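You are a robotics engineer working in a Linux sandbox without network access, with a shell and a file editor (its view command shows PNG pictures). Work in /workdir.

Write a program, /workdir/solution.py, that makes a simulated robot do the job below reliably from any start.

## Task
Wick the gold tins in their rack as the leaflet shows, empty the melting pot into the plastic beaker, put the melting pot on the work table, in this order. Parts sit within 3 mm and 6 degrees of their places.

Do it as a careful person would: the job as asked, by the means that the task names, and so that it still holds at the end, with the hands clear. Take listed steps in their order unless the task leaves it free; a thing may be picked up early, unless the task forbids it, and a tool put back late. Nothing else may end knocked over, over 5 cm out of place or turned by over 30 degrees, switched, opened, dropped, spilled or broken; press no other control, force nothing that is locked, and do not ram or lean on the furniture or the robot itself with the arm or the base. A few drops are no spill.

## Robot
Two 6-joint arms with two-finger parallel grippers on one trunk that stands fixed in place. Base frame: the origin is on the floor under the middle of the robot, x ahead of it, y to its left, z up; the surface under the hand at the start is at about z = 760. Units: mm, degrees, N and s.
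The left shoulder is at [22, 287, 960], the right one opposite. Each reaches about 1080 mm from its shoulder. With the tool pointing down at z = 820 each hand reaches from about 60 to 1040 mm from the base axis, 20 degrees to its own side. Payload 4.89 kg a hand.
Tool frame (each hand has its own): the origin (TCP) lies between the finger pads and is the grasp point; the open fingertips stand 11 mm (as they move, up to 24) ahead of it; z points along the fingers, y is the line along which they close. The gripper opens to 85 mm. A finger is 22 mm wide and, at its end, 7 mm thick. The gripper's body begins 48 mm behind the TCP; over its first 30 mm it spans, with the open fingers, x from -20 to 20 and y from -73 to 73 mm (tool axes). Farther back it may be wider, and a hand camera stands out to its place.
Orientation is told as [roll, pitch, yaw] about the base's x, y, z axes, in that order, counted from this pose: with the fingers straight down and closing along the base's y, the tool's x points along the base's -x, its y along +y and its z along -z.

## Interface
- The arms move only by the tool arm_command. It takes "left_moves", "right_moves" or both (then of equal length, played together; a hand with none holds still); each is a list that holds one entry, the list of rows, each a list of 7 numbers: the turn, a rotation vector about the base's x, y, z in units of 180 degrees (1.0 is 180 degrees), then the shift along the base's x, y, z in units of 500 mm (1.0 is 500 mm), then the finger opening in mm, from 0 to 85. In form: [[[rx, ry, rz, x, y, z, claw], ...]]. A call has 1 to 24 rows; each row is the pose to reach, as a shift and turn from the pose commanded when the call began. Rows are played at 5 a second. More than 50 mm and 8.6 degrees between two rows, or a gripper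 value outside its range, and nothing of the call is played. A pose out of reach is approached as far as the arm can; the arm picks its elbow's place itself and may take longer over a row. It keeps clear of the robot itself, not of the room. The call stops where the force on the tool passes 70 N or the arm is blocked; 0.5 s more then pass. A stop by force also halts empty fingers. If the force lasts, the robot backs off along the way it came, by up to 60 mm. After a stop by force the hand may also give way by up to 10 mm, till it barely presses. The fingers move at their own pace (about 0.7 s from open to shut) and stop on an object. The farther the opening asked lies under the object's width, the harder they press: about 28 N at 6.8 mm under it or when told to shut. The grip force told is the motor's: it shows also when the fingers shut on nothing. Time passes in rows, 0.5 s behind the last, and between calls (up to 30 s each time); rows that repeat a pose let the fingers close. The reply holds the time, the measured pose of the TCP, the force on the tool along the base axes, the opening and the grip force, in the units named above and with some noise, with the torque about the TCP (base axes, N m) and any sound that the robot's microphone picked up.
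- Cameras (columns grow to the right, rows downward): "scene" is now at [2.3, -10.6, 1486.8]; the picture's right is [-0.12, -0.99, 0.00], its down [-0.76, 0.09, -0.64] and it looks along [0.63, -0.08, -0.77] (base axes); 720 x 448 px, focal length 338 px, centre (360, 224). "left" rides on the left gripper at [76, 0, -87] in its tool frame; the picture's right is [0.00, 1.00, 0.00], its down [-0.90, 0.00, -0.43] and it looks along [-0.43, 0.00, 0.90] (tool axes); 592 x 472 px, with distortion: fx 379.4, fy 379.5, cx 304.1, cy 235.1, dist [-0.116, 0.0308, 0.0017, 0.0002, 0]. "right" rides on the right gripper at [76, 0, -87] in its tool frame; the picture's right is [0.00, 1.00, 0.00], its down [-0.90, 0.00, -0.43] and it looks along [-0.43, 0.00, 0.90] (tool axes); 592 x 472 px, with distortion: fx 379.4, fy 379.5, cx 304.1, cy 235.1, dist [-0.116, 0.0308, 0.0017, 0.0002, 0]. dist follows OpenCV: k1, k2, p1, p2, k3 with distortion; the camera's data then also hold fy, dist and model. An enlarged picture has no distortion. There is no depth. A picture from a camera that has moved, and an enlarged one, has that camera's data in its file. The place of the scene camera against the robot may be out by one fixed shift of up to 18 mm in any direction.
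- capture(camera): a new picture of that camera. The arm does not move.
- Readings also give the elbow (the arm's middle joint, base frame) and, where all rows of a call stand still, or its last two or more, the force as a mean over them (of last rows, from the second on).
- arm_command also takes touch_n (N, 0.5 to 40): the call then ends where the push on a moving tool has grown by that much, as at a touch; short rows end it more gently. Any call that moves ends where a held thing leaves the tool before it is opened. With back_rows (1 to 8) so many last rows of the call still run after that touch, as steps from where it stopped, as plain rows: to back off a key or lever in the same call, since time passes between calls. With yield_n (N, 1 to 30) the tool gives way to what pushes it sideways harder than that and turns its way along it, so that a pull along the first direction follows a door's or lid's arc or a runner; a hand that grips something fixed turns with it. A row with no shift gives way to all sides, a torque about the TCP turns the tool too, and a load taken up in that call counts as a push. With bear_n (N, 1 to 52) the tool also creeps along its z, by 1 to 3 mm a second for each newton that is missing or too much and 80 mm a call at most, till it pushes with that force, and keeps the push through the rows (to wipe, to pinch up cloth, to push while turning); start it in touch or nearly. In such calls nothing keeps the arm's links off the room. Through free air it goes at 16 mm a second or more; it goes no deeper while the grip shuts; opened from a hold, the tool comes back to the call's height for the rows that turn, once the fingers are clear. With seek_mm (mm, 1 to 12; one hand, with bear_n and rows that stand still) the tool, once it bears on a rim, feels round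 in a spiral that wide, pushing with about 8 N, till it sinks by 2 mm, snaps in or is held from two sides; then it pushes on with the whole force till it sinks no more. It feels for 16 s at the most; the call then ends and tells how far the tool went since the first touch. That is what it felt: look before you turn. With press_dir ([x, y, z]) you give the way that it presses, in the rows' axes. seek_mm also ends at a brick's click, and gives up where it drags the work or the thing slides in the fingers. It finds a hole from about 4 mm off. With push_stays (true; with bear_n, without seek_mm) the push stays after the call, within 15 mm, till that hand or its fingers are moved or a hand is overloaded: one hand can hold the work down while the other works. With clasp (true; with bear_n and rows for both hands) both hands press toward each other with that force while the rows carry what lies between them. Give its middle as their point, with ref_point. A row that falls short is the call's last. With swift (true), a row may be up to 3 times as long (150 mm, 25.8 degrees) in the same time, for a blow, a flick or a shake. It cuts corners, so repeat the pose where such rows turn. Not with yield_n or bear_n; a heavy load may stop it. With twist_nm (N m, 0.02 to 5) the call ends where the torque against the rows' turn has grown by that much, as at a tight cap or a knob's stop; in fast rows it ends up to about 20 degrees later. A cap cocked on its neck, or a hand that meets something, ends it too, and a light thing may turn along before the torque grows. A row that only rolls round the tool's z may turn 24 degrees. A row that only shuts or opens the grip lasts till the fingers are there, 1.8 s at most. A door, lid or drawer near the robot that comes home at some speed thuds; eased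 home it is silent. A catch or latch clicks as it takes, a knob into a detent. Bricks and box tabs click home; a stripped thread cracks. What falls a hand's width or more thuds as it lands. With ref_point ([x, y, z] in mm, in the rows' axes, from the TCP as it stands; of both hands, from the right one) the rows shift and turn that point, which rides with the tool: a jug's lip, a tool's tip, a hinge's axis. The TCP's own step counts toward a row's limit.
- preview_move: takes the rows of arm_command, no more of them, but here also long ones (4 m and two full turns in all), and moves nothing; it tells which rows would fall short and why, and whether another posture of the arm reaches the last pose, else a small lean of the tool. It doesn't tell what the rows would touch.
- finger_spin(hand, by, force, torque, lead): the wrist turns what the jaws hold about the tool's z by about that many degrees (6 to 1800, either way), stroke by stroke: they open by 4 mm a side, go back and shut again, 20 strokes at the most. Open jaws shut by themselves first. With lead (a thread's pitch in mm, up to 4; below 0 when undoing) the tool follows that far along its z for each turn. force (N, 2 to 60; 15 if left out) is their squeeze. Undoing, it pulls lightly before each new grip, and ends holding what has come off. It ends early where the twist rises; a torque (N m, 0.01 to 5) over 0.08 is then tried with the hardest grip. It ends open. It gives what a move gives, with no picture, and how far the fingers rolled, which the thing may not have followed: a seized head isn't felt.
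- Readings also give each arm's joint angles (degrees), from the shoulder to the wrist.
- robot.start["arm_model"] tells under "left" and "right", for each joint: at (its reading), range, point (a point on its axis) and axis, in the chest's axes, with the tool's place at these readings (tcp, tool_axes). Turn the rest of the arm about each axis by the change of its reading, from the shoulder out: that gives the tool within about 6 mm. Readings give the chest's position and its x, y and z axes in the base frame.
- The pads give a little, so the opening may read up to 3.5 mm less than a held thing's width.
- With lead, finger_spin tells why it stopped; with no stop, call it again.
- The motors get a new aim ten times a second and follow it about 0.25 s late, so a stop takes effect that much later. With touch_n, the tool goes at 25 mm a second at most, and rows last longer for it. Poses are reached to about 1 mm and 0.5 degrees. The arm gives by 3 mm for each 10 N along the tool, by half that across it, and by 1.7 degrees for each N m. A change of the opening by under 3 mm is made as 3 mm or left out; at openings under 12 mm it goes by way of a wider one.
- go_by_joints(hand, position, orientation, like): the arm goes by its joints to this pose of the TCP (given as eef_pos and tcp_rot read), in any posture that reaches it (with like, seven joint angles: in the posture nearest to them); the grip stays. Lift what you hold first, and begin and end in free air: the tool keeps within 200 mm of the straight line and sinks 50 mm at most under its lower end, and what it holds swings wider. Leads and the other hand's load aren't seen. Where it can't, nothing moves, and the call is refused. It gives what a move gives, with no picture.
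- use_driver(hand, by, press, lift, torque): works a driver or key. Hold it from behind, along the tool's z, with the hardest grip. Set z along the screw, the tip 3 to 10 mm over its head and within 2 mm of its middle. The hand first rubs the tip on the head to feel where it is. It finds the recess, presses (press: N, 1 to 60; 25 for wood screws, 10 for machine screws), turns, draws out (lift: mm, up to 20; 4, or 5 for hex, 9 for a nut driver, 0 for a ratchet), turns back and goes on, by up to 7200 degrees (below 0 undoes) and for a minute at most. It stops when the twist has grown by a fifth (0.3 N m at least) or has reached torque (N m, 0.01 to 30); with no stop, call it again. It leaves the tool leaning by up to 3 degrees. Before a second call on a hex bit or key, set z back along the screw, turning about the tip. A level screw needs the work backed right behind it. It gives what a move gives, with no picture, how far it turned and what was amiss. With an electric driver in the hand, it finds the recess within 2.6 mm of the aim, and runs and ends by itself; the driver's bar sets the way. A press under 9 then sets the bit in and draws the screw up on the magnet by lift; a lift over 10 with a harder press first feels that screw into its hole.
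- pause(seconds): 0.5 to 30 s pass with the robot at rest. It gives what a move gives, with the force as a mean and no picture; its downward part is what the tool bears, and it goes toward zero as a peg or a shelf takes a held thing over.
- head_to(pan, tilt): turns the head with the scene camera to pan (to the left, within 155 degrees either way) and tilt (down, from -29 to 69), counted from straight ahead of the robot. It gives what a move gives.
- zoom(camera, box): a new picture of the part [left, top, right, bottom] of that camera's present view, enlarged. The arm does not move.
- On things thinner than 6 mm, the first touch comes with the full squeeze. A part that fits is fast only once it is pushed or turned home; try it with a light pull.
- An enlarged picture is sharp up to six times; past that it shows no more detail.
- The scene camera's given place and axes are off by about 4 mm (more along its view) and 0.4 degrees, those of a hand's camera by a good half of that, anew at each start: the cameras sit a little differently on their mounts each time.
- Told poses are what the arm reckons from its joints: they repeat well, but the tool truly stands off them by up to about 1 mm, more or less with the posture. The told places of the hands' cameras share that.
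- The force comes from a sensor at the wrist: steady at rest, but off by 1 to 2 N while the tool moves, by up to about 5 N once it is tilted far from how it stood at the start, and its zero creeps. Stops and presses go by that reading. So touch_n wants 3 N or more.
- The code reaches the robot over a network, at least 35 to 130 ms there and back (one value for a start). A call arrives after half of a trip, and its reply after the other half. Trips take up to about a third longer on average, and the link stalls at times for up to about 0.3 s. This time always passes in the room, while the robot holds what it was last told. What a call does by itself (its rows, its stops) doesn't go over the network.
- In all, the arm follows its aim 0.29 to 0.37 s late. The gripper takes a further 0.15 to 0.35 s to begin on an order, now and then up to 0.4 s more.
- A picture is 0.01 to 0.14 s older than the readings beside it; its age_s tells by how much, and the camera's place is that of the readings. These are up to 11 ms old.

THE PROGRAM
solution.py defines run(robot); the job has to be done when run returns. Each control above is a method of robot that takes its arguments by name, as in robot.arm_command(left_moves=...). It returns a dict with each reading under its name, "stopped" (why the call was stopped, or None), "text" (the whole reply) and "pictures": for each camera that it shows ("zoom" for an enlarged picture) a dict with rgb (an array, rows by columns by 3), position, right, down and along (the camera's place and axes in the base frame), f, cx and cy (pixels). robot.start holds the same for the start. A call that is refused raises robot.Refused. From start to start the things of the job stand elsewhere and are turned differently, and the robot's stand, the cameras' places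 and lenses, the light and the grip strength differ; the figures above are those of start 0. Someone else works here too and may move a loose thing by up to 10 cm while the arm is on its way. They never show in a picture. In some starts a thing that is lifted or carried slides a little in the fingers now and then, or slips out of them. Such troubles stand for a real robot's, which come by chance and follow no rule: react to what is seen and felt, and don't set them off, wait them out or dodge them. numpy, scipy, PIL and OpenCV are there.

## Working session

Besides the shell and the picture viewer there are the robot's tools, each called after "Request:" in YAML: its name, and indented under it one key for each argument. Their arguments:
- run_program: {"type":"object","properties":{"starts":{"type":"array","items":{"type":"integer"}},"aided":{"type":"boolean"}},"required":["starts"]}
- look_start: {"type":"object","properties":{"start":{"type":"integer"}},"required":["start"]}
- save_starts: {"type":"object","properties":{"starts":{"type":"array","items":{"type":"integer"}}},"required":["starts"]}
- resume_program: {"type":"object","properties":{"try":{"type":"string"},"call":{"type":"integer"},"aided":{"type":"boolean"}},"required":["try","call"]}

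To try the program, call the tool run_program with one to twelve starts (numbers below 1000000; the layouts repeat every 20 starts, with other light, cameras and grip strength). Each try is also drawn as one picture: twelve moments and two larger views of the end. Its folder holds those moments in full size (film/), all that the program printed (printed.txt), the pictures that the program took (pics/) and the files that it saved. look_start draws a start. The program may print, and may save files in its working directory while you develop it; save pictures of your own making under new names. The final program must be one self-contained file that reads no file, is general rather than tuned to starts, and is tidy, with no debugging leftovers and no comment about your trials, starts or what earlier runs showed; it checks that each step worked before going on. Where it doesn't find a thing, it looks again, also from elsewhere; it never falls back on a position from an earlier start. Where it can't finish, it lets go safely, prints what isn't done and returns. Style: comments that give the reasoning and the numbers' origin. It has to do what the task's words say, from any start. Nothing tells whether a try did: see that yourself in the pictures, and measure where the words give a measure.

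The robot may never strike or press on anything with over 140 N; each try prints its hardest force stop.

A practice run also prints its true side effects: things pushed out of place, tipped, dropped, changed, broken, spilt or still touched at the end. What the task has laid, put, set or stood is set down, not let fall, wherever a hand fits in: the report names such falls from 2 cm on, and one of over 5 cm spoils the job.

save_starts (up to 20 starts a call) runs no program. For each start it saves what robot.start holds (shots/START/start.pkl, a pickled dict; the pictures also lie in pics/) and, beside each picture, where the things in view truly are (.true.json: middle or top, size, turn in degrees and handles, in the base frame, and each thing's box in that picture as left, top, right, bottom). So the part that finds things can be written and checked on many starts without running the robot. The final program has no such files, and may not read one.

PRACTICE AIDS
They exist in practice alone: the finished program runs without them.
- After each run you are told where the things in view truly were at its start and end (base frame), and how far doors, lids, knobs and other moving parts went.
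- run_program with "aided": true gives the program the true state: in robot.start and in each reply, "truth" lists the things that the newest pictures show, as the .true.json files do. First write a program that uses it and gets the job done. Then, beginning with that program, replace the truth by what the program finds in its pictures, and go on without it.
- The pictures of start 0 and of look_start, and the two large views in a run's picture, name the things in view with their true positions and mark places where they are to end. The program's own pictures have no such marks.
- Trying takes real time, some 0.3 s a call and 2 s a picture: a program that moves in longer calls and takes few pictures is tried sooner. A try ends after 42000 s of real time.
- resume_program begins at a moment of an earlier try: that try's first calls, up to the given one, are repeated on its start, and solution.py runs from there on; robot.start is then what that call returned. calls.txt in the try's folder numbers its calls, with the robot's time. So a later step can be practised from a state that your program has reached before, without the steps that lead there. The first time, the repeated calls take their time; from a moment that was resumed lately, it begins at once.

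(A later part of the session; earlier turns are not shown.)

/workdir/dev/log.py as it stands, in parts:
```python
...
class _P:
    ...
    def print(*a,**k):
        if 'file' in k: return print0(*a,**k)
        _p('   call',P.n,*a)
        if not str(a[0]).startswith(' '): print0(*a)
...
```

View /workdir/pics/m1.png

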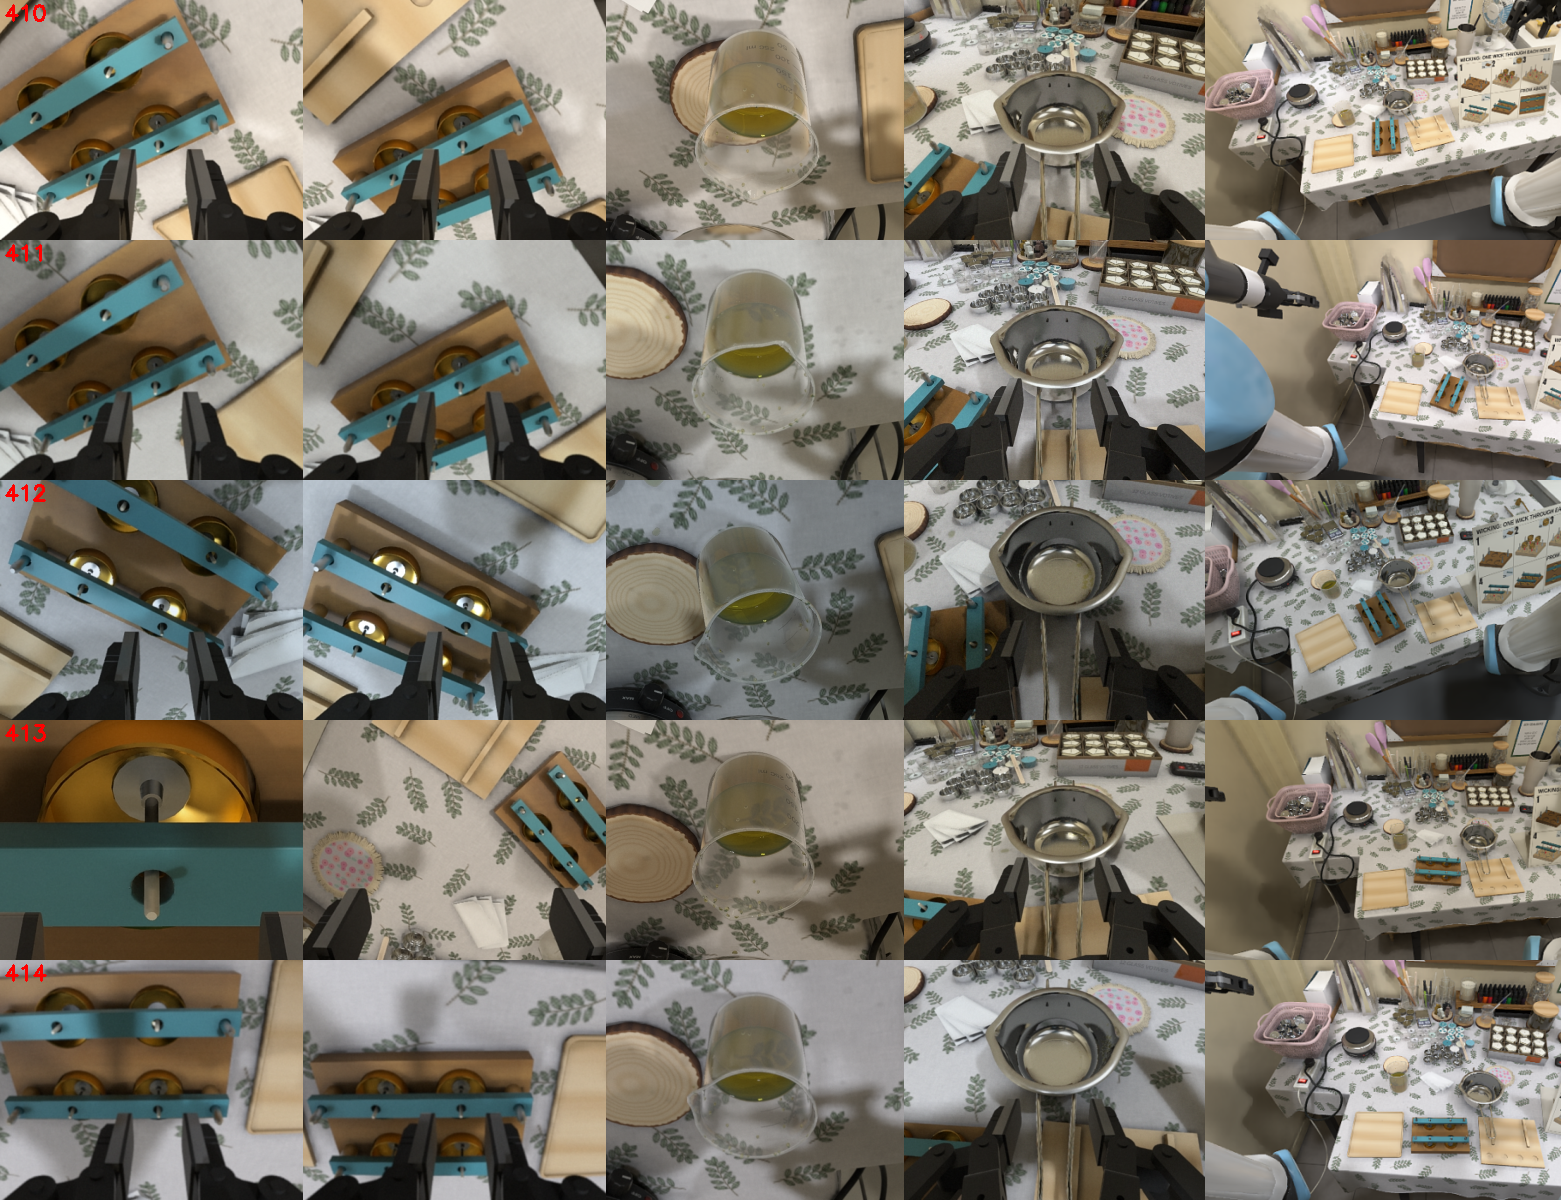

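View /workdir/pics/m2.png

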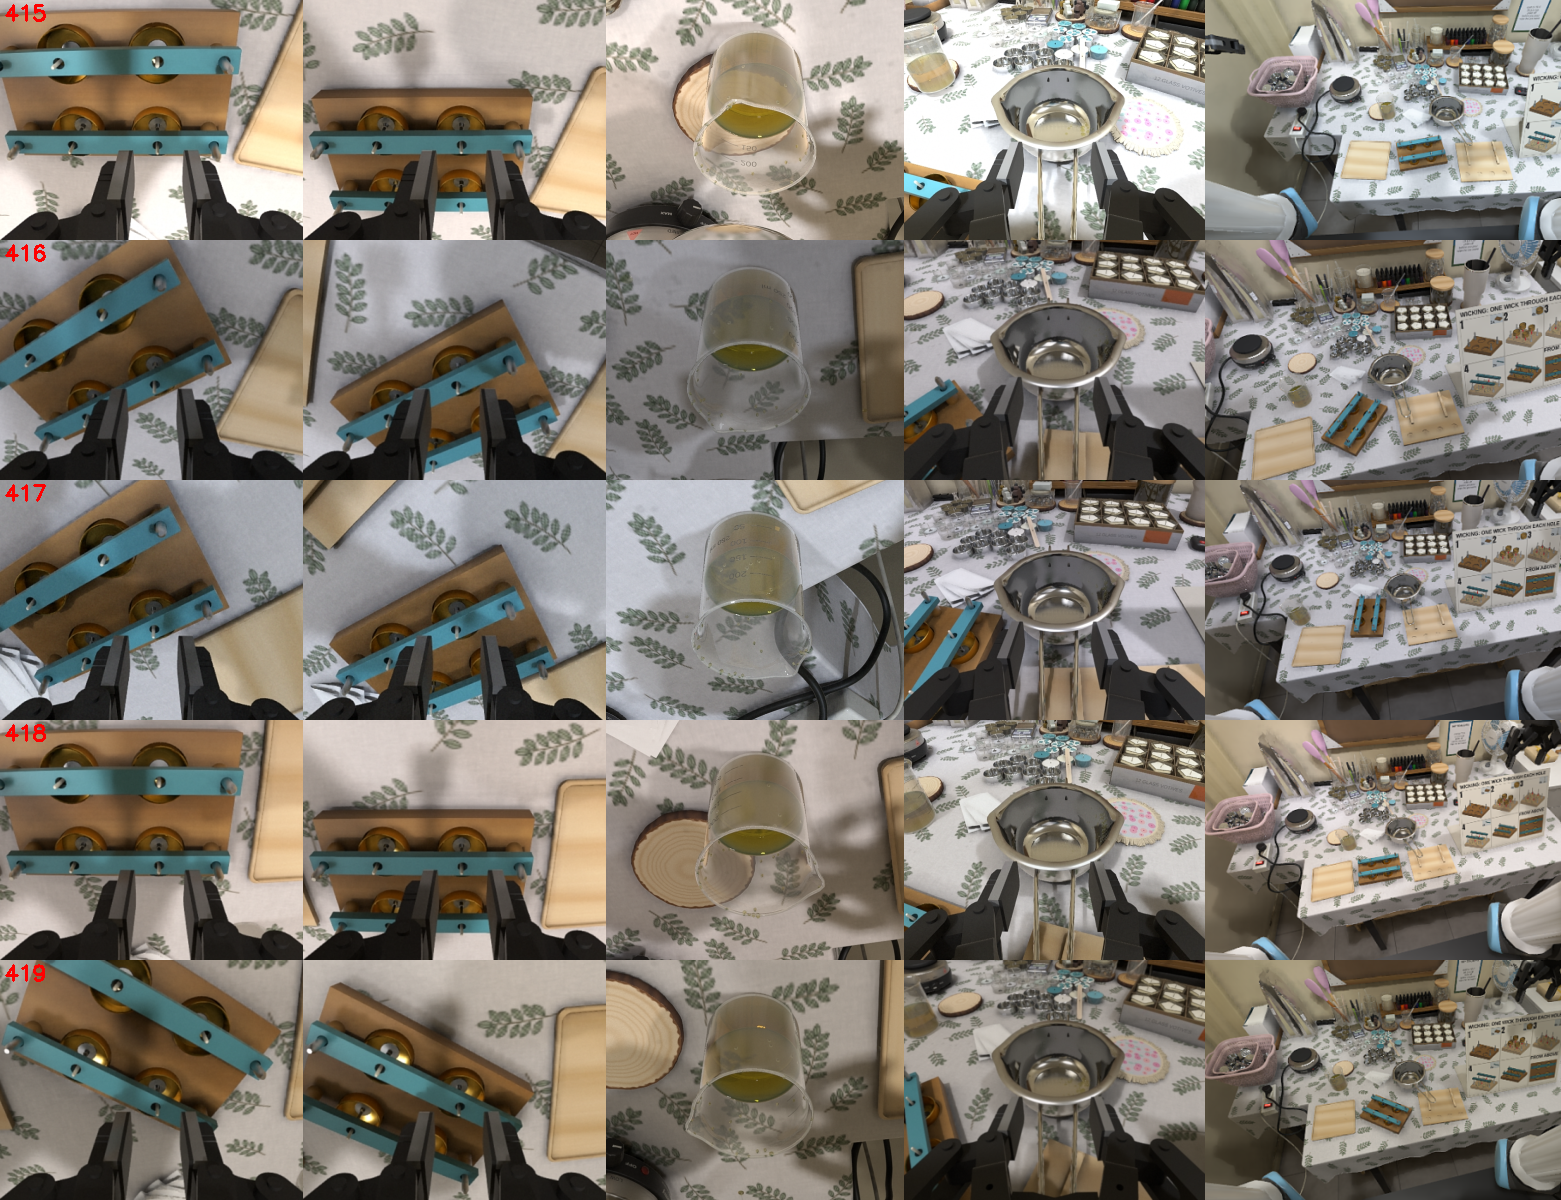

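View /workdir/pics/m3.png

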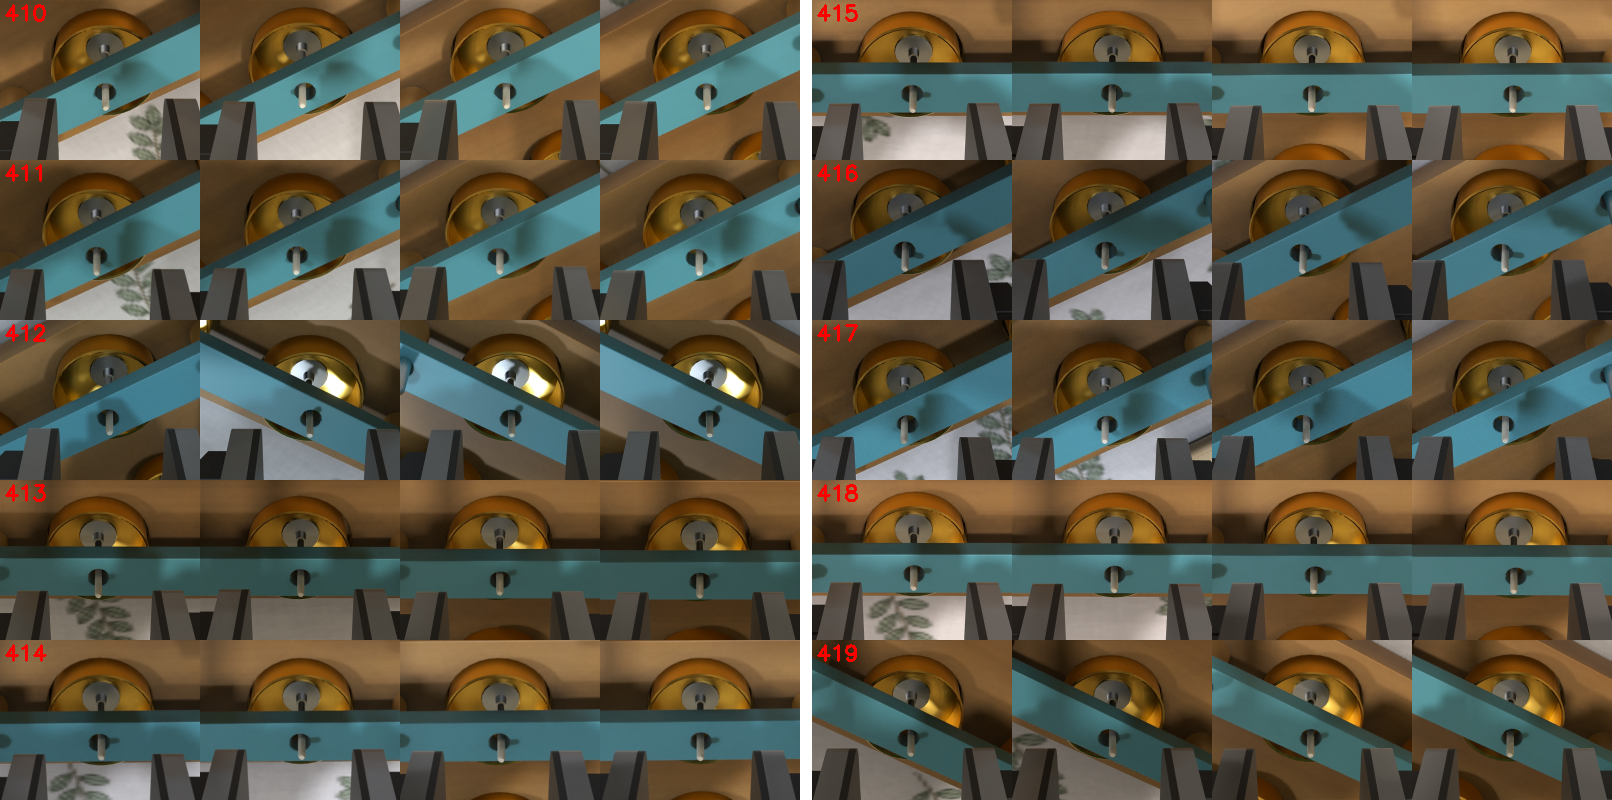

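```bash
cd /workdir; cmp solution.py runs/048_start419/solution.py && cmp solution.py runs/047_start400/solution.py && echo same; grep -n "print(\|open(" solution.py | wc -l; python3 - <<'EOF'
import glob,cv2,numpy as np
rows=[]
for d in ('runs/047_start402','runs/048_start410','runs/048_start415'):
    ps=sorted(glob.glob(d+'/pics/*.png')); kind=[p.split('_')[-1][:-4] for p in ps]; num=[int(p.split('/')[-1][:3]) for p in ps]
    # a search = one full picture followed by >=3 spaced zooms
    for k in range(16,len(ps)-20):
        if kind[k] in('left','right') and kind[k+1:k+4]==['zoom']*3 and num[k+1]>num[k]+1 and num[k+2]>num[k+1]+1:
            ims=[]
            for j in (k-2,k-1,k,k+1,k+2,k+3):
                im=cv2.resize(cv2.imread(ps[j]),(270,215),interpolation=cv2.INTER_AREA); cv2.putText(im,d[-3:]+' '+ps[j].split('/')[-1][:-4],(4,18),0,0.55,(0,0,255),2); ims.append(im)
            rows.append(np.hstack(ims))
cv2.imwrite('pics/m.png',np.vstack(rows)); print(len(rows))
EOF
```

```text
same
6
3
```

View /workdir/pics/m.png

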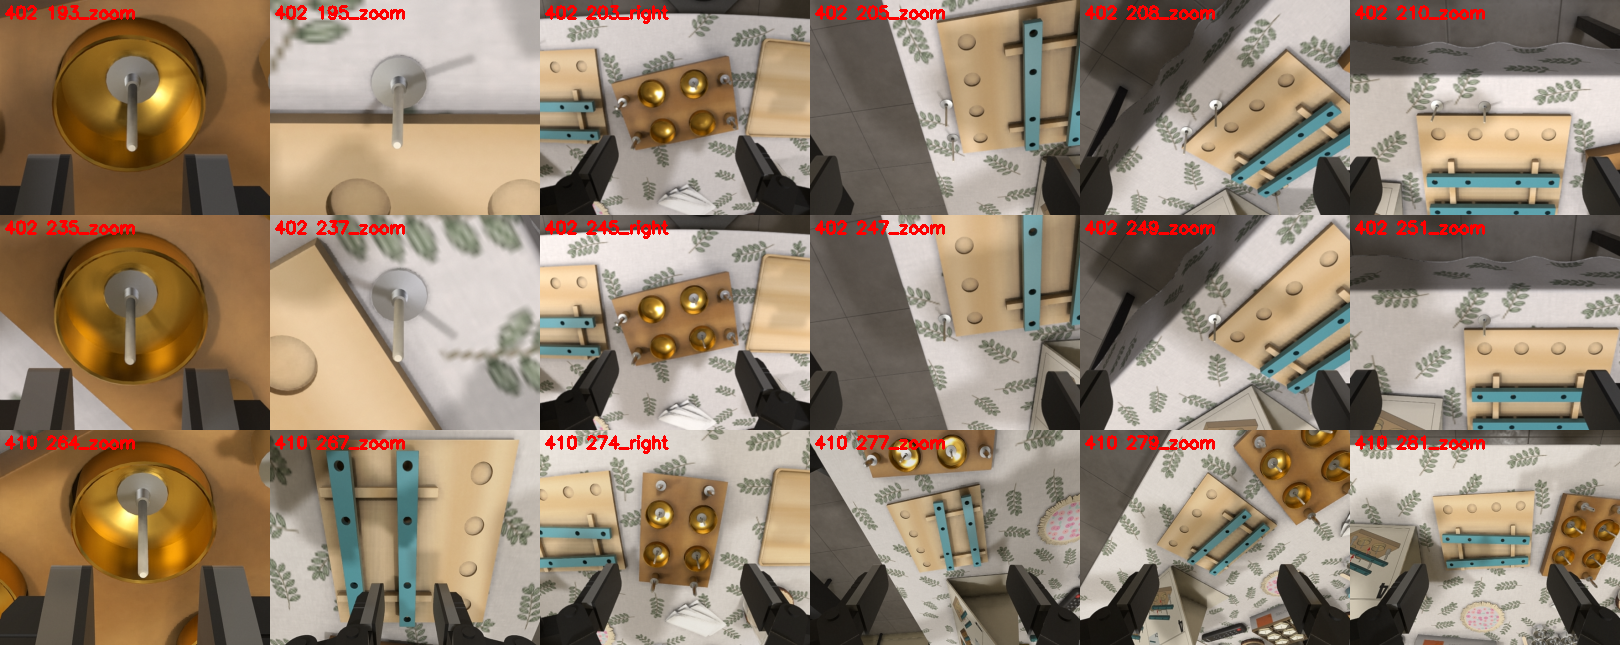

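```bash
cd /workdir; python3 - <<'EOF'
import glob,cv2,numpy as np
ps=sorted(glob.glob('runs/048_start415/pics/*.png'))[13:45]
ims=[]
for p in ps:
    im=cv2.resize(cv2.imread(p),(200,160),interpolation=cv2.INTER_AREA); cv2.putText(im,p.split('/')[-1][:-4],(4,16),0,0.5,(0,0,255),2); ims.append(im)
cv2.imwrite('pics/m.png',np.vstack([np.hstack(ims[i:i+8]) for i in range(0,32,8)]))
EOF
```

```text
(no output)
```

View /workdir/pics/m.png

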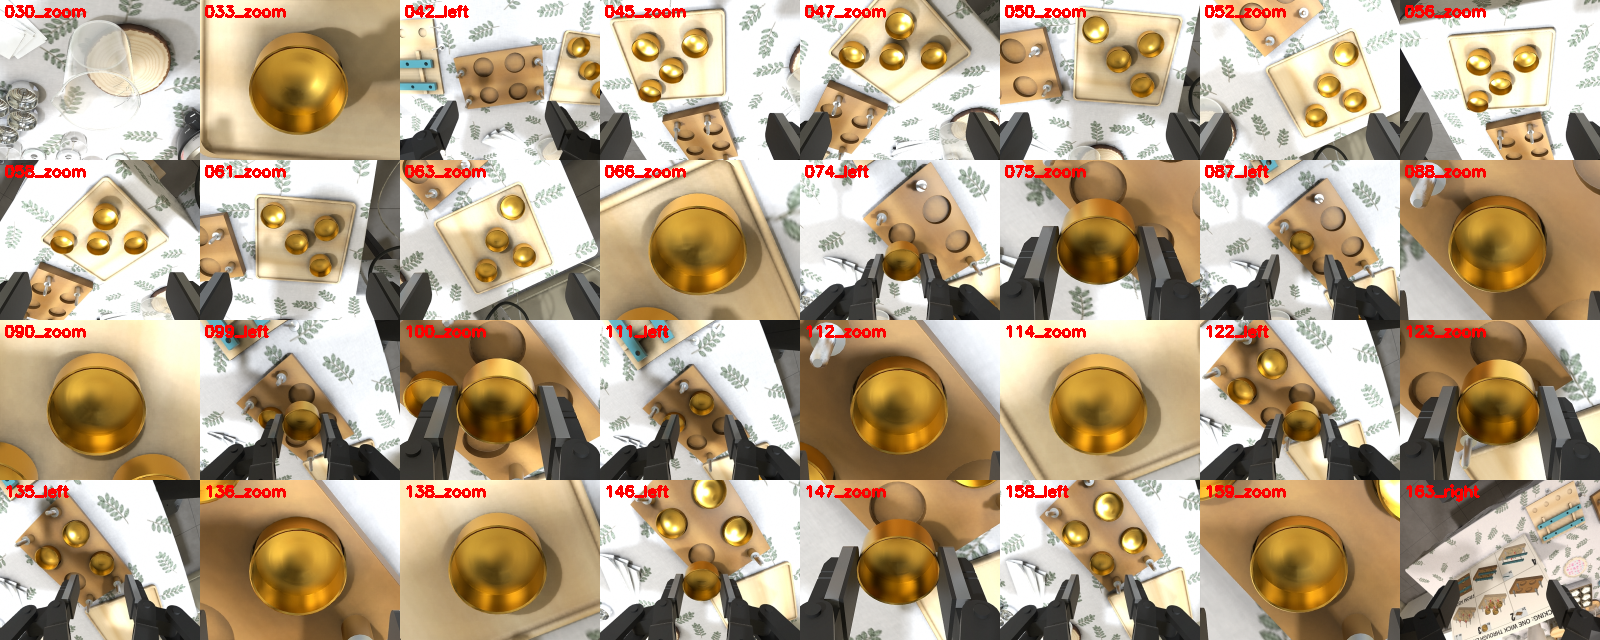

